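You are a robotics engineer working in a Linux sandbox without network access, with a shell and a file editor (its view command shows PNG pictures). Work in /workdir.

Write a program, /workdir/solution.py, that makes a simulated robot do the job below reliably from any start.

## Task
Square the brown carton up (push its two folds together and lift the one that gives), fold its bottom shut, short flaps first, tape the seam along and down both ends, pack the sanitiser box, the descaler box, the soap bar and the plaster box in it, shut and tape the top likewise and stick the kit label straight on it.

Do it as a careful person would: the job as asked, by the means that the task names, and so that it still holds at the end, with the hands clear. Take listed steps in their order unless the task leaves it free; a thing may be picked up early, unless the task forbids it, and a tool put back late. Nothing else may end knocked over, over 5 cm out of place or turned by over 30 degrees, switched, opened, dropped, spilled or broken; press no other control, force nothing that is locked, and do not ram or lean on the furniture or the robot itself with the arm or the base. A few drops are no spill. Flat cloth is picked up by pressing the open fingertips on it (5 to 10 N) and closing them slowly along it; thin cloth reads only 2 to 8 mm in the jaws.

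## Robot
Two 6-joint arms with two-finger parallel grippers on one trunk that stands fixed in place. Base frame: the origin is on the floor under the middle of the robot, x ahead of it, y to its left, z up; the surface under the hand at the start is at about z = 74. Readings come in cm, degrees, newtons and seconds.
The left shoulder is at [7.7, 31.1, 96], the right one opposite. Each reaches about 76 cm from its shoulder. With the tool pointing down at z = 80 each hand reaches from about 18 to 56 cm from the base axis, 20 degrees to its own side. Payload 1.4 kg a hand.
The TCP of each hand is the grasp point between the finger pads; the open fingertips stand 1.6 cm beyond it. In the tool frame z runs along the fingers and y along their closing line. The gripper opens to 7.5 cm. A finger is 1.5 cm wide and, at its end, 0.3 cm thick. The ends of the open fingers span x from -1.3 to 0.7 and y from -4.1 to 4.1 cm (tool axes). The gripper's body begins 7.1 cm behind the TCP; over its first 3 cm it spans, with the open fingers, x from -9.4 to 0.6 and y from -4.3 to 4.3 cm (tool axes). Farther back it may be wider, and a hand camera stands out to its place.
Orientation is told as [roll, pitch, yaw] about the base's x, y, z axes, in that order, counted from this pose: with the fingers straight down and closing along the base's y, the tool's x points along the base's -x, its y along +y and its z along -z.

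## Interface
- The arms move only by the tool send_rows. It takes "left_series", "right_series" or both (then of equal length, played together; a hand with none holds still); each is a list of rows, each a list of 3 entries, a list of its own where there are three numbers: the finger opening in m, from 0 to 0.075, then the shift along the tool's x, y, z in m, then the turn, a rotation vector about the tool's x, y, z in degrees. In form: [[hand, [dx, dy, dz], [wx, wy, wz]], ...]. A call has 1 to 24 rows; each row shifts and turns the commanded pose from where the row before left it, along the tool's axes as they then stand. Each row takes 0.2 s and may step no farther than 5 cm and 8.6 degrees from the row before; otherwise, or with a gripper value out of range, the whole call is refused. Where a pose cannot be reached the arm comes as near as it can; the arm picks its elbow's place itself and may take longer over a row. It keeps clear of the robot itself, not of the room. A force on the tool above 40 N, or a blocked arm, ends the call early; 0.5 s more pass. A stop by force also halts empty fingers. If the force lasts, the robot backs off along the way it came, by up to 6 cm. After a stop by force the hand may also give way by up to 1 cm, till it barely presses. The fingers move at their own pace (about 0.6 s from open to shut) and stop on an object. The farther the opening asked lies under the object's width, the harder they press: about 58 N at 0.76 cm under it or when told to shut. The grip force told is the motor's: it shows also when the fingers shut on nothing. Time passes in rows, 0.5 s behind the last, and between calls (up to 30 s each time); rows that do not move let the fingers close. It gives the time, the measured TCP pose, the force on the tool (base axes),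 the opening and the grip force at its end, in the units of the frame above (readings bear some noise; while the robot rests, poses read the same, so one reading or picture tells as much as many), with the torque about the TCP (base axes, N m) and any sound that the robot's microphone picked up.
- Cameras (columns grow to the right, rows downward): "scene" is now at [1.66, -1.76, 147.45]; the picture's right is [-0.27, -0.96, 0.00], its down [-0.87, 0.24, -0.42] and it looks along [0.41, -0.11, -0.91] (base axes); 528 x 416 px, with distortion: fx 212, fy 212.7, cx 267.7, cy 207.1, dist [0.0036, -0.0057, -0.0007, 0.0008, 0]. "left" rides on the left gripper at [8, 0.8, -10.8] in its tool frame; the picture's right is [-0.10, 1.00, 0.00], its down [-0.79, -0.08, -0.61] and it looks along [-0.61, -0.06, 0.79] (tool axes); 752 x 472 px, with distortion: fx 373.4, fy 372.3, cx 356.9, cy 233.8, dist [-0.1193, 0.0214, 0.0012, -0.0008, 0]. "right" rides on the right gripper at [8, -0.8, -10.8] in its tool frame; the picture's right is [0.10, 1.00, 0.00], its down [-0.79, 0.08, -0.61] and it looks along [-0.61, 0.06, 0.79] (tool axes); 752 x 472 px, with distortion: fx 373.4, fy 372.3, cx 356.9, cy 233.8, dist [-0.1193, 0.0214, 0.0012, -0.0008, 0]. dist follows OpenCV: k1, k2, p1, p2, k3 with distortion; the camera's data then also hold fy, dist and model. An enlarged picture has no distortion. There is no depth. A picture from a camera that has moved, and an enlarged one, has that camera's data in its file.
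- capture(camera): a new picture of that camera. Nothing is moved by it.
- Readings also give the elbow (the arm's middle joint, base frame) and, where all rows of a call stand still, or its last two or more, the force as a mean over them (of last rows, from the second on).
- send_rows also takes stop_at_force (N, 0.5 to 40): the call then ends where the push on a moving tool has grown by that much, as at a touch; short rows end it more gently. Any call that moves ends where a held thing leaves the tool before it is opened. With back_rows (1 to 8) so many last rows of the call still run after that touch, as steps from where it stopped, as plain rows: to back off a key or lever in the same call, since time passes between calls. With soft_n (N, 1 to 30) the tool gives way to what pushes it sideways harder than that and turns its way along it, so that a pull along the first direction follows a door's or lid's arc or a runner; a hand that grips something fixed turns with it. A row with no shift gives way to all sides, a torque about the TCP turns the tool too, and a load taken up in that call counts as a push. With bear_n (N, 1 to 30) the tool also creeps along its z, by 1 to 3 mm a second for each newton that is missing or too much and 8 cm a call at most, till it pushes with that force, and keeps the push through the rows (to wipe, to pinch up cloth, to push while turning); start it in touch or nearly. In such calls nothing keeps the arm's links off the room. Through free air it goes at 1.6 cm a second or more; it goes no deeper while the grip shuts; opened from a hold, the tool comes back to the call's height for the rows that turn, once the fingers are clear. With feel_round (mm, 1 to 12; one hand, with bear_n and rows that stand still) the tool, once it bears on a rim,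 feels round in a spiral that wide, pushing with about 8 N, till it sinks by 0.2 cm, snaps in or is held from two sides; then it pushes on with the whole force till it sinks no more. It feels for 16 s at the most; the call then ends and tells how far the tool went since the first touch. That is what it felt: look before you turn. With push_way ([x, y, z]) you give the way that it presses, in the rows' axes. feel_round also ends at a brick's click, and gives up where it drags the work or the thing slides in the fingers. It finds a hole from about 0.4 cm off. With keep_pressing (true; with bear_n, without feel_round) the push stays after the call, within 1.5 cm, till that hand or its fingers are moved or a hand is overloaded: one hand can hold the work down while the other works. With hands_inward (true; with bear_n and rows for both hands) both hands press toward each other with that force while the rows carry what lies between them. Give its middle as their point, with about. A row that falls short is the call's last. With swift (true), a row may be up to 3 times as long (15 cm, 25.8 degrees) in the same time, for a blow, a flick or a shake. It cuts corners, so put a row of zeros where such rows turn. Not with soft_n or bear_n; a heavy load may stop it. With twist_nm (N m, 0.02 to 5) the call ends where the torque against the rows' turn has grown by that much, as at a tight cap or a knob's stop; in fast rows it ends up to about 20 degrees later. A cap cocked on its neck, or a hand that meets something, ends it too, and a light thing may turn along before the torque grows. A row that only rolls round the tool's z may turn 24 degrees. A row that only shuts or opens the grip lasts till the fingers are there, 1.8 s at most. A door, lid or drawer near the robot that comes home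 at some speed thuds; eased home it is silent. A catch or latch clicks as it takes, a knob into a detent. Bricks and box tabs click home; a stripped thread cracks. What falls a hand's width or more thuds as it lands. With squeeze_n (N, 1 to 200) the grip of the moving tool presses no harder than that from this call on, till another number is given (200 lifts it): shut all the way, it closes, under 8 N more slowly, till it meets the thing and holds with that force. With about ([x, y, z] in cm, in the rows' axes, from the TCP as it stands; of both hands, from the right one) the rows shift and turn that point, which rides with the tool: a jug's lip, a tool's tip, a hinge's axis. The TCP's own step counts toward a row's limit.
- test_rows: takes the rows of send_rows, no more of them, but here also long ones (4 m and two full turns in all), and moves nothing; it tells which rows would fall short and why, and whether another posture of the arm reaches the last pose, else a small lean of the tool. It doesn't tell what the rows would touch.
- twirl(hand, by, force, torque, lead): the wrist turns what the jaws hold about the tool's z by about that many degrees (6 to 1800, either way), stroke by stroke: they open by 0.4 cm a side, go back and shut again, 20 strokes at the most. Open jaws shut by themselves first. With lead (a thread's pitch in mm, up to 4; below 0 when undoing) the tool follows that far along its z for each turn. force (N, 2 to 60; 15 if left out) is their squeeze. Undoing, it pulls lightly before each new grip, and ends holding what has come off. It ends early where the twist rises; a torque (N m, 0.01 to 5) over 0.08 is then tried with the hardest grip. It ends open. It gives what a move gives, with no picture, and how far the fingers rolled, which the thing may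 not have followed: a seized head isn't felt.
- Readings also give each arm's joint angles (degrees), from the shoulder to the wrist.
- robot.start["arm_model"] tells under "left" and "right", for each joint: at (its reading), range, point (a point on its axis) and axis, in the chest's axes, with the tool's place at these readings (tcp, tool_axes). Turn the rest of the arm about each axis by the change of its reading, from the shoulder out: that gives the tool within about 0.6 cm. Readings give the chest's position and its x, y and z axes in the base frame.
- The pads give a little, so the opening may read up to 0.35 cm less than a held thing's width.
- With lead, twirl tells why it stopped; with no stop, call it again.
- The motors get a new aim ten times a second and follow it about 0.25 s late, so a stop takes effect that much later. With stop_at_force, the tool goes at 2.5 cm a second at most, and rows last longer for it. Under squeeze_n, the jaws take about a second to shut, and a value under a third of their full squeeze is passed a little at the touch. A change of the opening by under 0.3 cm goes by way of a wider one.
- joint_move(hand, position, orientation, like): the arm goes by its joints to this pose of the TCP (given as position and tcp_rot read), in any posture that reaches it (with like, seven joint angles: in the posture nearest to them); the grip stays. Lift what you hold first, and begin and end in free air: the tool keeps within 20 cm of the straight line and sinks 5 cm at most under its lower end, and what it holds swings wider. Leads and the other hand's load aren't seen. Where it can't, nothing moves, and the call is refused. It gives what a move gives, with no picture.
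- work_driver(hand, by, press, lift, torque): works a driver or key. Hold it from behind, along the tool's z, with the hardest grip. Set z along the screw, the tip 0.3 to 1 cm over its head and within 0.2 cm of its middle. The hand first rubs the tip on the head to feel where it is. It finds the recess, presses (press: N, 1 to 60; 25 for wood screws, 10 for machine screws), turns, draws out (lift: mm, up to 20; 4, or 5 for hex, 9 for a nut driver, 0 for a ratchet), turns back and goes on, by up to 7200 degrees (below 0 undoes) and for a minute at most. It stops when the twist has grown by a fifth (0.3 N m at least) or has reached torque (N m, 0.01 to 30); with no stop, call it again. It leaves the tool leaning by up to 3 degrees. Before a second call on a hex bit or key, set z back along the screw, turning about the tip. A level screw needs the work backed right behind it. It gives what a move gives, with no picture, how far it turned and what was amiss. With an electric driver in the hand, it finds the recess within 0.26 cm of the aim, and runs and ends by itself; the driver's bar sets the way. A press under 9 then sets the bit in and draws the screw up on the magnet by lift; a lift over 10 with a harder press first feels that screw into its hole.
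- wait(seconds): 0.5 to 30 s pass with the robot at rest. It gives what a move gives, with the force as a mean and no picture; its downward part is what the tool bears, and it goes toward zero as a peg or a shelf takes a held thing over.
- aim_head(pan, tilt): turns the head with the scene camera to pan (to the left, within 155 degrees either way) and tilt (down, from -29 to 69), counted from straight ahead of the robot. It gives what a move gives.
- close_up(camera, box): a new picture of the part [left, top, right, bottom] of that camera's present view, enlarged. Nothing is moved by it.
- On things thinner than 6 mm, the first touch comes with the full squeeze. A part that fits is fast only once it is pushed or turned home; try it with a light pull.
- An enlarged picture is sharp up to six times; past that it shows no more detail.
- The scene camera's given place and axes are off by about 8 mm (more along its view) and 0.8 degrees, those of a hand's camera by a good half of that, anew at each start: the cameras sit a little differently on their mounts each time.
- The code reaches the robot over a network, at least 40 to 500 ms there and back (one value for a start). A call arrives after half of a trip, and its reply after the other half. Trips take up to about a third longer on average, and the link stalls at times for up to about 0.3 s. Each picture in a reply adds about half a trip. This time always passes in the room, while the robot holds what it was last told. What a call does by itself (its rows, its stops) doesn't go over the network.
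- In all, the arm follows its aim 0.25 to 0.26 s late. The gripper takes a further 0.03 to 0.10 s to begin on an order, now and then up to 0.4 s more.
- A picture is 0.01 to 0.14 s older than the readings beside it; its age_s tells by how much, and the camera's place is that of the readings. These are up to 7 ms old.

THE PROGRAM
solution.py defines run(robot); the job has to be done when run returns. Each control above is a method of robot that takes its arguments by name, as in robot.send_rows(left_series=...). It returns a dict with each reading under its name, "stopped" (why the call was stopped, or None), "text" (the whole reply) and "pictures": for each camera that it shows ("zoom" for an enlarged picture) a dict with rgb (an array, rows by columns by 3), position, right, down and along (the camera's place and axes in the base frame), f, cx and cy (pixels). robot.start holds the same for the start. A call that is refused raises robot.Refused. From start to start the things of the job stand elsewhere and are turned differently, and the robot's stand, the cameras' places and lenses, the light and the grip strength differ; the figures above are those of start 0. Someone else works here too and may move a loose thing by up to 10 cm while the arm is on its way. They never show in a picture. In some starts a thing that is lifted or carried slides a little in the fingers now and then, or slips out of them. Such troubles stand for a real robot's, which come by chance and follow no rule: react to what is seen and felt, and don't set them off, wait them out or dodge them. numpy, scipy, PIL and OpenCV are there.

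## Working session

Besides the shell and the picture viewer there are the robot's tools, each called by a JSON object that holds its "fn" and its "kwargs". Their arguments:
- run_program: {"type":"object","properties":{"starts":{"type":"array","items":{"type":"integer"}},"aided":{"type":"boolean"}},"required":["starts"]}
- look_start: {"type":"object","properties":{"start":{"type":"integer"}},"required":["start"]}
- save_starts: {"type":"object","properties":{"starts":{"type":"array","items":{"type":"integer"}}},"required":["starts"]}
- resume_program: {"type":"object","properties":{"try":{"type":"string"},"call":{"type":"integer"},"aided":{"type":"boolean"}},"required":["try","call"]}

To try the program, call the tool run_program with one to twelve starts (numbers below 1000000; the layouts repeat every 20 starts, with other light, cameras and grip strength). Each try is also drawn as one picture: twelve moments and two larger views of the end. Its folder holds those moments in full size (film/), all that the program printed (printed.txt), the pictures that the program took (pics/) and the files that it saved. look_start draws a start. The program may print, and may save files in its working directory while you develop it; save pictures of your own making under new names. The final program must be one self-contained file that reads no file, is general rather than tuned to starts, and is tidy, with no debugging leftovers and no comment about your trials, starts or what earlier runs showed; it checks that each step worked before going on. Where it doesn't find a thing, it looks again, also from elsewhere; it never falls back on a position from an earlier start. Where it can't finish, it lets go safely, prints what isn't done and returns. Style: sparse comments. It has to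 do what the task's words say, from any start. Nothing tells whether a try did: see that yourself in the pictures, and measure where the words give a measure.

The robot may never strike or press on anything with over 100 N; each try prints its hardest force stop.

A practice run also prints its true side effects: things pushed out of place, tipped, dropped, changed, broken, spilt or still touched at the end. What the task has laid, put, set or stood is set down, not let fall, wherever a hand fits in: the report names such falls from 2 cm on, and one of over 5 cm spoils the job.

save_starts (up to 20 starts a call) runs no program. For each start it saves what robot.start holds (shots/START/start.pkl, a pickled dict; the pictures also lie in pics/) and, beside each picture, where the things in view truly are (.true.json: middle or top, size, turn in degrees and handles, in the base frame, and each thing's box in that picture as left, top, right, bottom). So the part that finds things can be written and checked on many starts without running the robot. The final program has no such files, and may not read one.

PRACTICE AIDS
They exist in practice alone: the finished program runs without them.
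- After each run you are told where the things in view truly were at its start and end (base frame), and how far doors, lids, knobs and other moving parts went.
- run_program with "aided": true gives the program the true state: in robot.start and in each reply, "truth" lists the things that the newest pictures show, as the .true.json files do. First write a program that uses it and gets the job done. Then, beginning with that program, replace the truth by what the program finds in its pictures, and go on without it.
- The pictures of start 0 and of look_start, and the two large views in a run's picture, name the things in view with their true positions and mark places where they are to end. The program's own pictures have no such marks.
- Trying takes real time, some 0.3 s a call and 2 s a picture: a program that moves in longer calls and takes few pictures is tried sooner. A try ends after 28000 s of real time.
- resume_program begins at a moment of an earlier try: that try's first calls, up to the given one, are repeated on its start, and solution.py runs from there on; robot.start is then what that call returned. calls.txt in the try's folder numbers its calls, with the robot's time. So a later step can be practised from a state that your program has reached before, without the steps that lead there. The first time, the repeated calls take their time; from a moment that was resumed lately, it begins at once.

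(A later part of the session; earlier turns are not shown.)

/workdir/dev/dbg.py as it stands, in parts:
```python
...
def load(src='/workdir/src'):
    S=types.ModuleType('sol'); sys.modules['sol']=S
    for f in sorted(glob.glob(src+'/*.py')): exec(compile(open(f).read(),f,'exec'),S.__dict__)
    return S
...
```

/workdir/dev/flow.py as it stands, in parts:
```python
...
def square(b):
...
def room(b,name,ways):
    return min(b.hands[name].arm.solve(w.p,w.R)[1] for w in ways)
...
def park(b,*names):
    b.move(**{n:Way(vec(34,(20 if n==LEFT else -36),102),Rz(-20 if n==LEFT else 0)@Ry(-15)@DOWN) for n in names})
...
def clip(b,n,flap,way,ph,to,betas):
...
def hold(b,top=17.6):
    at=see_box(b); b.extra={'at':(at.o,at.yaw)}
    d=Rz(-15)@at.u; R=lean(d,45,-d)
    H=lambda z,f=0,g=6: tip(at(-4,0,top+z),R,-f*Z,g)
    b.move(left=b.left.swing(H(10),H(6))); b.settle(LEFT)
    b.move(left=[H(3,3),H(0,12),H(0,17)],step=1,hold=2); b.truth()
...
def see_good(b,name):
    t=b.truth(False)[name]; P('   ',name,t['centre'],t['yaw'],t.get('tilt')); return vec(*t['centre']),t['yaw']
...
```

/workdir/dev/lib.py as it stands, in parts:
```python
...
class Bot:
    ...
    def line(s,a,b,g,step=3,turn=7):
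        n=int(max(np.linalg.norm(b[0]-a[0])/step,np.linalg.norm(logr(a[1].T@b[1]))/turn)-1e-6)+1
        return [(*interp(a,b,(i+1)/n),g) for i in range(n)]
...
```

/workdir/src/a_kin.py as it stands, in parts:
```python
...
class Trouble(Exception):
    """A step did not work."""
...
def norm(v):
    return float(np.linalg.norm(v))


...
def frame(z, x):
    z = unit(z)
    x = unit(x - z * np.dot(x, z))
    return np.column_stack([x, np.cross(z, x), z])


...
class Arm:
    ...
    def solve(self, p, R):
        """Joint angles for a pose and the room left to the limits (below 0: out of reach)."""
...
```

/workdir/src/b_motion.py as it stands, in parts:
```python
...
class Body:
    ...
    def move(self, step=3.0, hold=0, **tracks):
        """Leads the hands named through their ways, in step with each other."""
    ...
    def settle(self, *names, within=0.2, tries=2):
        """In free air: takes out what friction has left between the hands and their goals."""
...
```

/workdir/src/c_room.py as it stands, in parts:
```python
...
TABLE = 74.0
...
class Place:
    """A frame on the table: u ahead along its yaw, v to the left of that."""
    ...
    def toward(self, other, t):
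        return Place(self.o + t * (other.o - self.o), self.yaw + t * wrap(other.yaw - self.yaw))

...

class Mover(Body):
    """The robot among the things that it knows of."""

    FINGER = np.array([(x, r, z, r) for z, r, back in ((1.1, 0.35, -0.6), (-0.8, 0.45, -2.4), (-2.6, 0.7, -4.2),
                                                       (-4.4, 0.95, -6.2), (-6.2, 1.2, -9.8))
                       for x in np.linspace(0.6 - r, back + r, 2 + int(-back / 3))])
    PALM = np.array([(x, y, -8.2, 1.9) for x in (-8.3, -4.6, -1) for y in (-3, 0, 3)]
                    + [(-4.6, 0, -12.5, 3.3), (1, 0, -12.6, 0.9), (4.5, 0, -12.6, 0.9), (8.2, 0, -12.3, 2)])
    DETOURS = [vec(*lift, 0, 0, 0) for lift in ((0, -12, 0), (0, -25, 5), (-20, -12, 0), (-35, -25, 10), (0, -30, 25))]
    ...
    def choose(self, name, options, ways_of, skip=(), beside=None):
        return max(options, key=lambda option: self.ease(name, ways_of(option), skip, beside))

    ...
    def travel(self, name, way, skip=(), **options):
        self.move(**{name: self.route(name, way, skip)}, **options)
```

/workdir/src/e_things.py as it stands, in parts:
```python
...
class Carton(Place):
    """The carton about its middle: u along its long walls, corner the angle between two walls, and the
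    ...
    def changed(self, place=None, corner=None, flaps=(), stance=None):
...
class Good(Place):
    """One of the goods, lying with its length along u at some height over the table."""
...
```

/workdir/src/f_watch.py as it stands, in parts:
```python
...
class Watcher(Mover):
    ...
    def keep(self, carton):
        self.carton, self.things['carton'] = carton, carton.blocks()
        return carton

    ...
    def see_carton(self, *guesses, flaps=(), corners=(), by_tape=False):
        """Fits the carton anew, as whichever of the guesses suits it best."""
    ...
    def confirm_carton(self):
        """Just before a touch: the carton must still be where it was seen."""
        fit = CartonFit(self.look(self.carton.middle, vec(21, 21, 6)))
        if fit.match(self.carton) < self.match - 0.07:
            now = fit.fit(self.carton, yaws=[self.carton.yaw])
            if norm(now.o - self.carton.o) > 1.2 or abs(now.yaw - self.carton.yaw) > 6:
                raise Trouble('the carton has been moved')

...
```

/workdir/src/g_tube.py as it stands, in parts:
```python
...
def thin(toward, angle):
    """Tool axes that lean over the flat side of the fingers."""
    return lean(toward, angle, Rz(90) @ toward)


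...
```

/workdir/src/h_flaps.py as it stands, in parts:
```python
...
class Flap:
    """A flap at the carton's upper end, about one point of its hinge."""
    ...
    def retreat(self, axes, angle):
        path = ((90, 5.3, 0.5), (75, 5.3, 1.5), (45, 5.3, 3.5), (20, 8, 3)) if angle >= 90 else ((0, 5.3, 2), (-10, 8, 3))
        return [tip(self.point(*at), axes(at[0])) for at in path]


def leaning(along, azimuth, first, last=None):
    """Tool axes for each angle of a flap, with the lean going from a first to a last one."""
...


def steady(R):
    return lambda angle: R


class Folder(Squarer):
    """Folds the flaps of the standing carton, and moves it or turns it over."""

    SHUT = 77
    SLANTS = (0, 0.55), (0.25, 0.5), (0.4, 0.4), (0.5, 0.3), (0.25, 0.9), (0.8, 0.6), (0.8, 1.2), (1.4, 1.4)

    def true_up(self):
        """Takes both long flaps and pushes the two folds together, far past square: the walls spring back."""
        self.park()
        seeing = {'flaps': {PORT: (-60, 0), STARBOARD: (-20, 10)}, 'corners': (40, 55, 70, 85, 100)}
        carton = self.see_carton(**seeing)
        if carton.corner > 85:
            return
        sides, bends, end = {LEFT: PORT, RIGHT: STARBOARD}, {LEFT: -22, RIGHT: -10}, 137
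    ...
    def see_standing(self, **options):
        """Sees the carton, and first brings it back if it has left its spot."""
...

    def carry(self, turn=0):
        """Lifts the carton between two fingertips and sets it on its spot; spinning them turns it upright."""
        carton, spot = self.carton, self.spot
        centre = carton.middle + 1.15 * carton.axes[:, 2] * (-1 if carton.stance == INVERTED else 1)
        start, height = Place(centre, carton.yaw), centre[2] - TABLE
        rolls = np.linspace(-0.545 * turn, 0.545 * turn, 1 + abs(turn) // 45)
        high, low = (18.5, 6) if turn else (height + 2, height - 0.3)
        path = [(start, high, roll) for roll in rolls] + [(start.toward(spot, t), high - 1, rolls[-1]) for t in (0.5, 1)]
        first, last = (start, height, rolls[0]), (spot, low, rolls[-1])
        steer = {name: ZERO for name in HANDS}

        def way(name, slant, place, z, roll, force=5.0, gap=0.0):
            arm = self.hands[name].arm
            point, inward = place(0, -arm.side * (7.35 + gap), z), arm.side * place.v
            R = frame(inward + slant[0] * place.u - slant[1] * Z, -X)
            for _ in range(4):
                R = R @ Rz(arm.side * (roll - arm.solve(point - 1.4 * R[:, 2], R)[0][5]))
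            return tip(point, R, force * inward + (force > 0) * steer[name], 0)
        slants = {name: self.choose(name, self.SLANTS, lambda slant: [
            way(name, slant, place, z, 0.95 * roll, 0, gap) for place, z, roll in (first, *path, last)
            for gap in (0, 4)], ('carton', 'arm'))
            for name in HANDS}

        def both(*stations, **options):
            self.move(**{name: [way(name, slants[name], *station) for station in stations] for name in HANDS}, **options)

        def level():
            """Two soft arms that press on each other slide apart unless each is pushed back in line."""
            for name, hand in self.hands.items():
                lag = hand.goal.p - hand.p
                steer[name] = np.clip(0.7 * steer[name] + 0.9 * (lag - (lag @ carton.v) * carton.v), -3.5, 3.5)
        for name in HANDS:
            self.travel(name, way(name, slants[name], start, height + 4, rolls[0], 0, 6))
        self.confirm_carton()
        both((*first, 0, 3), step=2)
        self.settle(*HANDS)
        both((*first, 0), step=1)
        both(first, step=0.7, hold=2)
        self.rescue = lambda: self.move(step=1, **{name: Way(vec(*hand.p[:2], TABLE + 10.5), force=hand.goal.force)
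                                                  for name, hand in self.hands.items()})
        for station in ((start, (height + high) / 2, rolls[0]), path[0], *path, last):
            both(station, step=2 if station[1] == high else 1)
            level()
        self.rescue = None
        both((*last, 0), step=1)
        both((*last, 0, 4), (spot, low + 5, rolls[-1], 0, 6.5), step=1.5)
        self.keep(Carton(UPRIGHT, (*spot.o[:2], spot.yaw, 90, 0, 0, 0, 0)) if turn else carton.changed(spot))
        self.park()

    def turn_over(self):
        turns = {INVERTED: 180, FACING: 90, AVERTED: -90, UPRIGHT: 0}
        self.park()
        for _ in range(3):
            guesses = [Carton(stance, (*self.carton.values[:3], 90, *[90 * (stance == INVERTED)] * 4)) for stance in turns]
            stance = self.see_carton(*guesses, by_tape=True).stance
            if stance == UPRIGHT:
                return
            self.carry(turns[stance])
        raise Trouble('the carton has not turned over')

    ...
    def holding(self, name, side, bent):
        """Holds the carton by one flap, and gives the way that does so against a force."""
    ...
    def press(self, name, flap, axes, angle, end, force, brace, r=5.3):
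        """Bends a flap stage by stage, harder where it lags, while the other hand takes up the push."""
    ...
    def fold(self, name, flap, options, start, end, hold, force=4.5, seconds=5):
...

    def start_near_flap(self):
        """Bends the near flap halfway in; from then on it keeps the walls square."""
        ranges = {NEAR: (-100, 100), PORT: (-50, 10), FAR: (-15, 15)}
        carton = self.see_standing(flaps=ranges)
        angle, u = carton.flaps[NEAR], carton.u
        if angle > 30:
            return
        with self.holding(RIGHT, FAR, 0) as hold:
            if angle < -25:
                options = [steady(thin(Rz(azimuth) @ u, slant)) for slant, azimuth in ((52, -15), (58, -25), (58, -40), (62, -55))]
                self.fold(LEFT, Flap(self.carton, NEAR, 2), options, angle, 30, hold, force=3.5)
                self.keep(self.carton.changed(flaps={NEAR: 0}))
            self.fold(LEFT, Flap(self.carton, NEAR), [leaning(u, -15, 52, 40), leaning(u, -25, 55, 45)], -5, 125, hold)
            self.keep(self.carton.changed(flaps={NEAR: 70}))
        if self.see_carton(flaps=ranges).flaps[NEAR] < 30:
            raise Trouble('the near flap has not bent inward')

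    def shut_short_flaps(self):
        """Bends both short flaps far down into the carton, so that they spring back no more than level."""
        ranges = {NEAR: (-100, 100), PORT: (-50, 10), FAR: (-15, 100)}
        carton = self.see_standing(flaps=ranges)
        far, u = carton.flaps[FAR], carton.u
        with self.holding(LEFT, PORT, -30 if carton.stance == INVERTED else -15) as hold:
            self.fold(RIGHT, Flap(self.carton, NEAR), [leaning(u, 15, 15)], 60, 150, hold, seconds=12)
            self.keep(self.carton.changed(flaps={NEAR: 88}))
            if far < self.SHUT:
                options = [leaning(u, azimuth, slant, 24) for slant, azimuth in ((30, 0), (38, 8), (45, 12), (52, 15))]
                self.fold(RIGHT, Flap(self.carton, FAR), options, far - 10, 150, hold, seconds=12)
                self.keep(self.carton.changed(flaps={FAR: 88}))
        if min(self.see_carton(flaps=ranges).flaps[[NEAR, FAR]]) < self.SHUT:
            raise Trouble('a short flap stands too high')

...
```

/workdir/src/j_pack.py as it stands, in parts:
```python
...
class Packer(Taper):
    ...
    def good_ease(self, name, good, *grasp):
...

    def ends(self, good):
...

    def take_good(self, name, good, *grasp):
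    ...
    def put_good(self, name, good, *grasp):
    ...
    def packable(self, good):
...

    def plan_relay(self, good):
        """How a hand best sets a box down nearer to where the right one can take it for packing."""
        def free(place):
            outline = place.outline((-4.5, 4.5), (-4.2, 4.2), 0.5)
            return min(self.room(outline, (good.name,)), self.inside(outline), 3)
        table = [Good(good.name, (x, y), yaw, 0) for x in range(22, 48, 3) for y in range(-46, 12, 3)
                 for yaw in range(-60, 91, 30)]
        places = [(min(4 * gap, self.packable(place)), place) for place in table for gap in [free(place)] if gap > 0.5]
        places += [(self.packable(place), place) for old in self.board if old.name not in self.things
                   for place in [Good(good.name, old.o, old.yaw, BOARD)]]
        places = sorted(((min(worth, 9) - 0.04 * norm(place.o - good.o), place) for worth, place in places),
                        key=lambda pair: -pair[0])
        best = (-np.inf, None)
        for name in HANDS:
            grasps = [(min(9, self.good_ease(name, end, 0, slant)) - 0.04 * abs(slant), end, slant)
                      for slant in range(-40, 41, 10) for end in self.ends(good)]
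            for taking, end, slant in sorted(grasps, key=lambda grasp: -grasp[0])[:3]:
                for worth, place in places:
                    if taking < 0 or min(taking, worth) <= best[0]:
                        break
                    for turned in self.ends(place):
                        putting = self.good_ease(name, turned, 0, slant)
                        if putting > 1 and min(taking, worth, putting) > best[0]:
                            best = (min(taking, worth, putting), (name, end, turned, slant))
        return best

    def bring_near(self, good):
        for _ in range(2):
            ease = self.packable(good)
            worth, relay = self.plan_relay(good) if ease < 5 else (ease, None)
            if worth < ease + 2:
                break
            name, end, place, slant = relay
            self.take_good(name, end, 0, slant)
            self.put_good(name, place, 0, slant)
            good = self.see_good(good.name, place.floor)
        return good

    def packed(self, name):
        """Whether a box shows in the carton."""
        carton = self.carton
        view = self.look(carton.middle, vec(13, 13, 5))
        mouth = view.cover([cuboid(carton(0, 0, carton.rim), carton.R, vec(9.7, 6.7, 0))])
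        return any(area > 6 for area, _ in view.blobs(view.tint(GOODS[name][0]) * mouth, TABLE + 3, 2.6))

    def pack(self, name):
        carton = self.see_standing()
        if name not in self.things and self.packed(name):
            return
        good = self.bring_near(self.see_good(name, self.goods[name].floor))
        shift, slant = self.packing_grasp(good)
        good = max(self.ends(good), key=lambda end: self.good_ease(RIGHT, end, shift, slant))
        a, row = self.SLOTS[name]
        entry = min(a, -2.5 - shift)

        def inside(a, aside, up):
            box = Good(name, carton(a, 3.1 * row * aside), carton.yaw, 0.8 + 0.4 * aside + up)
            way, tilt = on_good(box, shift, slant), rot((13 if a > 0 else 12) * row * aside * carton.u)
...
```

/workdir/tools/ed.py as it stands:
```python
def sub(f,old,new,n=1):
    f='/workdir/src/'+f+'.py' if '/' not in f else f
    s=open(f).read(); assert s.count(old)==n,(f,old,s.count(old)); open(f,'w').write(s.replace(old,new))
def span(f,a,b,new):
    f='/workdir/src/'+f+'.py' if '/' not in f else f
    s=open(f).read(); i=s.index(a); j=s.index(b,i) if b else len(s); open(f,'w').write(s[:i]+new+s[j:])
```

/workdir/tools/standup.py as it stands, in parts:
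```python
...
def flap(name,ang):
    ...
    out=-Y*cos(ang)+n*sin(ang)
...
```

```bash
cd /workdir; PYTHONPATH=tools python - <<'E'
from ed import *
sub('src/c_room.py','''class Mover(Body):''','''def prefer(options, cost_of, ease_of, enough=5):
    """The option with the most ease, which counts up to what is enough, for its cost."""
    best = (-np.inf, None)
    for option in sorted(options, key=cost_of):
        if enough - cost_of(option) > best[0]:
            best = max(best, (min(enough, ease_of(option)) - cost_of(option), option), key=lambda pair: pair[0])
    return best[1]


class Mover(Body):''')
f='src/h_flaps.py'
sub(f,"""    SLANTS = (0, 0.55), (0.25, 0.5), (0.4, 0.4), (0.5, 0.3), (0.25, 0.9), (0.8, 0.6), (0.8, 1.2), (1.4, 1.4)
""","""    SLANTS = (0, 0.55), (0.25, 0.5), (0.4, 0.4), (0.2, 0.7), (0.45, 0.6), (0.6, 0.45), (0.8, 0.6), (0.6, 0.9), (0.8, 1.2)
""")
span(f,"    def carry(self, turn=0):","    def turn_over(self):",'''    def carry(self, turn=0):
        """Takes the carton between two fingertips, near its top end, and sets it on its spot. Lifted, it turns
        upright with their spin and by its own weight."""
        carton, spot = self.carton, self.spot
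        centre = carton.middle + 3.1 * carton.axes[:, 2] * (-1 if carton.stance == INVERTED else 1)
        start, height = Place(centre, carton.yaw), centre[2] - TABLE
        high, low = (17, 8) if turn else (height + 0.4, height)
        path = [(start, high, t) for t in np.linspace(0, 1, 1 + abs(turn) // 45)]
        path += [(start.toward(spot, t), high, 1) for t in (0.5, 1)]
        first, last = (start, height, 0), (spot, low, 1)
        steer = {name: ZERO for name in HANDS}

        def way(name, posture, place, z, t, force=5.0, gap=0.0):
            (ahead, down), middle, share = posture
            arm, roll = self.hands[name].arm, middle + 1.09 * share * turn * (t - 0.5)
            point, inward = place(0, -arm.side * (7.35 + gap), z), arm.side * place.v
            R = frame(inward + ahead * place.u - down * Z, -X)
            for _ in range(4):
                R = R @ Rz(arm.side * (roll - arm.solve(point - 1.4 * R[:, 2], R)[0][5]))
            return tip(point, R, force * inward + (force > 0) * steer[name], 0)

        def cost(posture):
            return 12 * max(0.1 * norm(posture[0]), norm(posture[0]) - 0.68) + 10 * (1 - posture[2])
        options = [(slant, middle, share) for slant in self.SLANTS for middle in (0, -18, -30, 45, -90, 90)
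                   for share in (1, 0.9, 0.8) if abs(middle) + 0.545 * share * abs(turn) < 112]
        postures = {name: prefer(options, cost, lambda posture: self.ease(name, [
            way(name, posture, *station, 0, gap) for station in (first, *path, last)
            for gap in (0, 3)[:1 + (station in (first, last))]], ('carton', 'arm'))) for name in HANDS}

        def both(*stations, **options):
            self.move(**{name: [way(name, postures[name], *station) for station in stations] for name in HANDS}, **options)

        def level():
            """Two soft arms that press on each other slide apart unless each is pushed back in line."""
            for name, hand in self.hands.items():
                lag = hand.goal.p - hand.p
                steer[name] = np.clip(0.7 * steer[name] + 0.9 * (lag - (lag @ carton.v) * carton.v), -3.5, 3.5)
        for name in HANDS:
            self.travel(name, way(name, postures[name], start, height + 4, 0, 0, 5))
        self.confirm_carton()
        both((*first, 0, 2.5), step=2)
        self.settle(*HANDS)
        both((*first, 0), step=1)
        both(first, step=0.7, hold=2)
        self.rescue = lambda: self.move(step=1, **{
            name: Way(vec(*hand.p[:2], min(hand.p[2], TABLE + 10.5)), force=hand.goal.force)
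            for name, hand in self.hands.items()})
        for station in ((start, (height + high) / 2, 0), path[0], *path, (spot, (high + low) / 2, 1), last):
            both(station, step=2 if turn and station[1] == high else 1)
            level()
        self.rescue = None
        both((*last, 0), step=1)
        both((*last, 0, 2.5), (spot, low + 5, 1, 0, 5.5), step=1.5)
        self.keep(Carton(UPRIGHT, (*spot.o[:2], spot.yaw, 90, 0, 0, 0, 0)) if turn else carton.changed(spot))
        self.park()

''')
span(f,"    def start_near_flap(self):","    def shut_short_flaps(self):",'''    def raise_flap(self, flap, start, hold):
        """Brings a splayed flap back up, with the side of the fingers against its edge."""
        def edge(R, angle, gap=0.5, force=0.0, depth=2.2):
            ahead = R[:, 1] * np.sign(R[:, 1] @ flap.inward)
            return tip(flap.point(angle, FLAP) + depth * R[:, 2] - gap * ahead, R, force * ahead, 0)

        def ways(R):
            return [edge(R, start, 3, 0, -3), edge(R, start, 2.5)] + [edge(R, angle, 0.5, 4.5)
                                                                     for angle in np.linspace(start, -15, 5)]
        R = self.choose(LEFT, [thin(Rz(azimuth) @ flap.inward, slant) for azimuth in (-12, -25) for slant in (32, 25, 40)],
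                        ways, ('carton', 'arm'))
        above, behind, *rising = ways(R)
        self.travel(LEFT, above)
        self.move(left=behind, step=2)
        self.settle(LEFT)
        self.move(left=rising, right=hold(-3 * flap.inward), step=0.7, hold=1)
        self.press(LEFT, flap, steady(R), -15, 30, 4.5, lambda push: hold(-push * flap.inward))
        self.move(left=flap.retreat(steady(R), 30), step=1.5)
        self.keep(self.carton.changed(flaps={NEAR: 0}))

    def start_near_flap(self):
        """Bends the near flap halfway in; from then on it keeps the walls square."""
        ranges = {NEAR: (-100, 100), PORT: (-50, 10), FAR: (-15, 15)}
        carton = self.see_standing(flaps=ranges)
        angle, u = carton.flaps[NEAR], carton.u
        if angle > 30:
            return
        with self.holding(RIGHT, FAR, 0) as hold:
            if angle < -25:
                self.raise_flap(Flap(self.carton, NEAR, 1), angle, hold)
            self.fold(LEFT, Flap(self.carton, NEAR), [leaning(u, -15, 52, 40), leaning(u, -25, 55, 45)], -5, 125, hold)
            self.keep(self.carton.changed(flaps={NEAR: 70}))
        if self.see_carton(flaps=ranges).flaps[NEAR] < 30:
            raise Trouble('the near flap has not bent inward')

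''')
f='src/j_pack.py'
span(f,"    def plan_relay(self, good):","    def packed(self, name):",'''    def plan_relay(self, good):
        """How a hand best sets a box down nearer to where the right one can take it for packing."""
        def free(place):
            outline = place.outline((-4.5, 4.5), (-4.2, 4.2), 0.5)
            return min(self.room(outline, (good.name,)), self.inside(outline), 3)
        table = [Good(good.name, (x, y), yaw, 0) for x in range(22, 48, 3) for y in range(-46, 12, 3)
                 for yaw in range(-60, 91, 30)]
        places = [(min(4 * gap, self.packable(place)), place) for place in table for gap in [free(place)] if gap > 0.5]
        places += [(self.packable(place), place) for old in self.board if self.gap(old.middle) > 4
                   for place in [Good(good.name, old.o, old.yaw, BOARD)]]
        # A place from which a second move is needed is worth little, and the more the nearer it is to the right hand.
        places = sorted(((min(worth, 9) - 0.04 * norm(place.o - good.o) if worth > 2 else
                          2 - 0.1 * norm(place.o - self.right.arm.base), place) for worth, place in places),
                        key=lambda pair: -pair[0])
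        best = (-np.inf, None)
        for name in HANDS:
            grasps = [(min(9, self.good_ease(name, end, 0, slant)) - 0.04 * abs(slant), end, slant)
                      for slant in range(-40, 41, 10) for end in self.ends(good)]
            for taking, end, slant in sorted(grasps, key=lambda grasp: -grasp[0])[:3]:
                for worth, place in places:
                    if taking < 0 or min(taking, worth) <= best[0]:
                        break
                    for turned in self.ends(place):
                        putting = self.good_ease(name, turned, 0, slant)
                        if putting > 1 and min(taking, worth, putting) > best[0]:
                            best = (min(taking, worth, putting), (name, end, turned, slant))
        return best

    def bring_near(self, name):
        """Moves a box, and first another one that is in its way, until the right hand can pack it."""
        def distance_of(good):
            return norm(good.o - self.right.arm.base)
        for _ in range(5):
            good = self.see_good(name, self.goods[name].floor)
            ease = self.packable(good)
            worth, relay = self.plan_relay(good) if ease < 4 else (ease, None)
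            if ease > 1 and worth < ease + 2:
                return good
            if not relay or worth < 0 and distance_of(relay[2]) > distance_of(good) - 3:
                others = [other for other in self.goods.values() if other.name in self.things and other.floor]
                nearest = min(others, key=distance_of, default=good)
                relay = self.plan_relay(self.see_good(nearest.name, nearest.floor))[1]
            if not relay:
                break
            hand, end, place, slant = relay
            self.take_good(hand, end, 0, slant)
            self.put_good(hand, place, 0, slant)
        raise Trouble(f'the {name} cannot be brought in reach')

''')
sub(f,"good = self.bring_near(self.see_good(name, self.goods[name].floor))","good = self.bring_near(name)")
E
sed -n '/def stick_label/,$p' src/j_pack.py | head -5; grep -n "label" dev/flow.py | head -20; ls runs | grep 093; python - <<'E'
import pickle
L=pickle.load(open('/workdir/dev/layouts.pkl','rb')); print(L[0]['T']['kit label']); print(list(L[0]['T']))
E
```

```text
    def stick_label(self):
        """The left hand lays the label beside the seam, and the right one presses it on."""
        carton = self.see_standing()
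        feeder, row = self.see_label(), -3.6

327:def label_way(at,a,bb,z,pitch,side,g=None,F=ZERO):
329:def label1(b):
331:    side=b.choose(LEFT,(1,-1),lambda s:[label_way(FEED,-3.5,0,7.5,20,s),label_way(at,-3.5,3.6,11.5,25,s)],skip=('feeder','carton')); P('side',side)
332:    b.travel(LEFT,label_way(FEED,-9,0,7.5,20,side,3),hold=1); b.settle(LEFT); b.call('capture',camera='left'); b.extra['side']=side
334:    t=b.truth(False).get('kit label'); P('    label',t and (at.local(t['centre']).round(1),round(wrap(t['yaw']+90-at.yaw)),t['tilt']),'tip',at.local(fingertip(b.left)).round(1),b.left.opening,b.heard)
335:def label2(b):
336:    at=shut(b); s=b.extra['side']; L=lambda at,a,bb,z,p=20,g=None,F=ZERO: tip(at(a,bb,z),label_way(at,0,0,0,p,s).R,F,g)
341:def label3(b,top=10.6,row=-3.6):
342:    at=shut(b); s=b.extra['side']; L=lambda a,z,p=28,g=None,F=ZERO: tip(at(a,row,top+z),label_way(at,0,0,0,p,s).R,F,g)
355:    g=b.right.goal; b.move(right=[Way(g.p),Way(g.p+5*Z)],step=1.5); b.travel(RIGHT,Way(vec(25,-48,100),DOWN)); lab(b,at); b.zoom(at(0,0,top),30); P(b.truth(False)['kit label'])
093_start2
{'name': 'kit label', 'centre': [56.8, 11.8, 81.5], 'size': [6.0, 9.0, 0.0], 'yaw': -113.0, 'tilt': 0, 'foot_top_z': [81.4, 81.6]}
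['C', 'sanitiser box', 'inside', 'descaler box', 'soap bar', 'plaster box', 'kit label', 'left bottom flap', 'front bottom flap', 'left wall', 'back bottom flap', 'back wall', 'left top flap', 'front top flap', 'back top flap', 'stores board', 'red tape gun', 'label feeder']
```

```bash
cd /workdir; ls runs/093*/ runs/093*/pics | head -40; ls runs/09[0-9]* -d
```

```text
runs/093_start2/:
calls.txt
film.png
gun_home.pkl
label3.pkl
log.txt
printed.txt
rec.jsonl
solution.py
runs/090_start2
runs/091_start2
runs/092_start2
runs/093_start2
runs/094_start1
runs/094_start11
runs/094_start12
runs/094_start14
runs/094_start15
runs/094_start19
runs/094_start3
runs/094_start5
runs/094_start7
runs/094_start9
runs/095_start2
runs/096_start2
runs/097_start2
runs/098_start2
runs/099_start0
runs/099_start10
runs/099_start13
runs/099_start16
runs/099_start17
runs/099_start18
runs/099_start4
runs/099_start6
runs/099_start7
runs/099_start8ls: cannot access 'runs/093*/pics': No such file or directory
```

```bash
cd /workdir; tail -32 runs/093_start2/log.txt | grep -v "^ *[0-9]* [LR] " | cut -c1-220; grep -h "label" runs/092_start2/log.txt runs/091_start2/log.txt | cut -c1-200 | head; sed -n '327,356p' dev/flow.py | cut -c1-260
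```

```text
resumed /workdir/runs/092_start2/states.pkl
== label3
   T ([40.3, -23.0, 79.2], 162.0, 90) rtf=90 ftf=90 btf=90 rw=88 bw=92
   box [ 42.3 -16.   79.2] -17 tilt 0
    label (array([ 0.5, -3.9, 13.9]), 0, 35) tip [-1.9 -3.6 16.1] 0.03 []
    label (array([ 0.6, -3.7, 12.7]), 0, 30) tip [-2.1 -3.5 14.6] 0.03 []
    label (array([ 0.4, -3.6, 12.2]), 0, 22) tip [-2.7 -3.6 13.6] 0.03 []
    label (array([ 0.2, -3.4, 11.6]), 0, 12) tip [-3.2 -3.5 12.4] 0.03 []
    label (array([ 0.1, -3.4, 11.2]), 0, 2) tip [-3.3 -3.5 11.6] 0.03 []
[[-0.9  0.3 -0.2]
 [ 0.2  0.9  0.3]
 [ 0.3  0.3 -0.9]] 2.6368511151927043
    label (array([ 0. , -3.3, 11.2]), 1, 1) tip [-3.3 -3.4 11.6] 0.03 []
    label (array([ 0. , -3.3, 11.2]), 1, 1) tip [-3.3 -3.4 11.6] 0.03 []
    label (array([-0.1, -3.3, 11. ]), 1, 0) tip [-3.3 -3.4 11.5] 0.81 []
    label (array([-0.2, -3.3, 10.6]), 1, 0) tip [-6.  -3.7 11.6] 0.81 []
    label (array([-0.2, -3.3, 10.6]), 1, 0) tip [-12.1  -3.5  15.4] 0.81 []
    label (array([-0.2, -3.2, 10.5]), 1, 0) tip [-34.3  53.   24.5] 0.81 []
{'name': 'kit label', 'centre': [41.2, -19.1, 84.5], 'size': [6.0, 9.0, 0.0], 'yaw': -106.0, 'tilt': 0, 'foot_top_z': [84.4, 84.5]}
MARK label3 1205.6
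== gun_home
   T ([40.3, -22.9, 79.2], 162.0, 90) ftf=90 rtf=90 ltf=90 rw=88 btf=90 lw=88
   box [ 42.3 -16.   79.2] -17 tilt 0
   grip 2.17
MARK gun_home 1230.9
== label2
    label (array([0. , 0. , 7.5]), 0, 0) tip [-3.2  0.   7.1] 3.01 []
    label (array([ 0.1, -0. ,  8. ]), 0, 0) tip [-3.1 -0.1  7.9] 0.02 []
    label (array([-0.5,  0.5,  8.1]), 0, 2) tip [-3.8  0.3  8.2] 0.02 []
    label (array([-0.9,  0.4,  8.9]), 0, 17) tip [-4.1  0.2  9.7] 0.02 []
    label (array([-2.3,  0.3, 10.2]), 0, 27) tip [-5.2  0.1 11.7] 0.02 []
    label (array([-4.2,  0.3, 13.4]), 0, 27) tip [-7.2  0.1 14.8] 0.02 []
    label (array([-0.7, -3.8, 17. ]), 0, 27) tip [-3.4 -3.5 18.8] 0.02 []
MARK label2 1142.8
== label1
def label_way(at,a,bb,z,pitch,side,g=None,F=ZERO):
    return Way(at(a,bb,z),frame(at.u*cos(pitch)-Z*sin(pitch),side*at.v),F,grip=g)
def label1(b):
    at=shut(b); b.travel(RIGHT,Way(vec(25,-48,100),DOWN)); b.travel(LEFT,Way(vec(25,45,100),DOWN)); b.zoom(FEED(1,0,7.5),25); b.zoom(vec(77,-14,87),70)
    side=b.choose(LEFT,(1,-1),lambda s:[label_way(FEED,-3.5,0,7.5,20,s),label_way(at,-3.5,3.6,11.5,25,s)],skip=('feeder','carton')); P('side',side)
    b.travel(LEFT,label_way(FEED,-9,0,7.5,20,side,3),hold=1); b.settle(LEFT); b.call('capture',camera='left'); b.extra['side']=side
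def lab(b,at):
    t=b.truth(False).get('kit label'); P('    label',t and (at.local(t['centre']).round(1),round(wrap(t['yaw']+90-at.yaw)),t['tilt']),'tip',at.local(fingertip(b.left)).round(1),b.left.opening,b.heard)
def label2(b):
    at=shut(b); s=b.extra['side']; L=lambda at,a,bb,z,p=20,g=None,F=ZERO: tip(at(a,bb,z),label_way(at,0,0,0,p,s).R,F,g)
    b.move(left=L(FEED,-3.2,0,7.5),step=1); b.settle(LEFT); lab(b,FEED); b.set_grip(LEFT,0,squeeze_n=200); lab(b,FEED); b.call('capture',camera='left')
    for a,z in (-3.4,8.5),(-4,10),(-5,12),(-7,15): b.move(left=L(FEED,a,0,z),step=.7); lab(b,FEED)
    b.call('capture',camera='left'); b.zoom(FEED(-2,0,12),30)
    b.travel(LEFT,L(at,-3.2,-3.6,19)); b.settle(LEFT); lab(b,at); b.call('capture',camera='left'); b.zoom(at(0,0,14),40)
def label3(b,top=10.6,row=-3.6):
    at=shut(b); s=b.extra['side']; L=lambda a,z,p=28,g=None,F=ZERO: tip(at(a,row,top+z),label_way(at,0,0,0,p,s).R,F,g)
    A=lambda th,p=28: L(4.5-7.7*cos(th),7.7*sin(th),p)
    b.move(left=A(35)._replace(p=A(35).p+1.5*Z),step=1.5); b.settle(LEFT); lab(b,at)
    for th in 35,25,15,7: b.move(left=A(th),step=.5,hold=1); lab(b,at)
    b.zoom(at(0,0,top),30)
    T=lambda R,a,bb,z,f=0: tip(at(a,row+bb,top+z),R,-f*Z,0)
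    R=b.choose(RIGHT,[frame(k*at.v+j*at.u-Z,x) for k in (.3,.6,1) for j in (-.3,0,.3) for x in (-at.u,at.u,-at.v)],lambda R:[T(R,a,0,z) for a in (3,0) for z in (0,4)],skip=('carton',)); P(R.round(1),b.ease(RIGHT,[T(R,0,0,0)],('carton',)))
    b.travel(RIGHT,T(R,2.5,0,4)); b.settle(RIGHT); b.move(right=[T(R,2.5,0,0),T(R,2.5,0,0,5)],step=1,hold=2); lab(b,at); b.zoom(at(0,0,top),30)
    b.move(right=[T(R,2.5,0,1.5),T(R,0,0,1.5),T(R,0,0,0),T(R,0,0,0,6)],step=1,hold=2); lab(b,at)
    b.set_grip(LEFT,.8); lab(b,at); b.move(left=L(-6,1.2),step=.5,hold=1); lab(b,at); b.move(left=L(-12,5),step=1); lab(b,at); b.zoom(at(0,0,top),30)
    b.travel(LEFT,Way(vec(25,45,100),DOWN))
    for a,bb in (-2,0),(-3.7,2),(-3.7,-2),(0,-2),(3.7,-2),(3.7,2),(0,2):
        g=b.right.goal; b.move(right=[Way(g.p),Way(g.p+1.5*Z),T(R,a,bb,1.5),T(R,a,bb,0),T(R,a,bb,0,5)],step=1.5,hold=1)
    g=b.right.goal; b.move(right=[Way(g.p),Way(g.p+5*Z)],step=1.5); b.travel(RIGHT,Way(vec(25,-48,100),DOWN)); lab(b,at); b.zoom(at(0,0,top),30); P(b.truth(False)['kit label'])
def gun_home(b):
```

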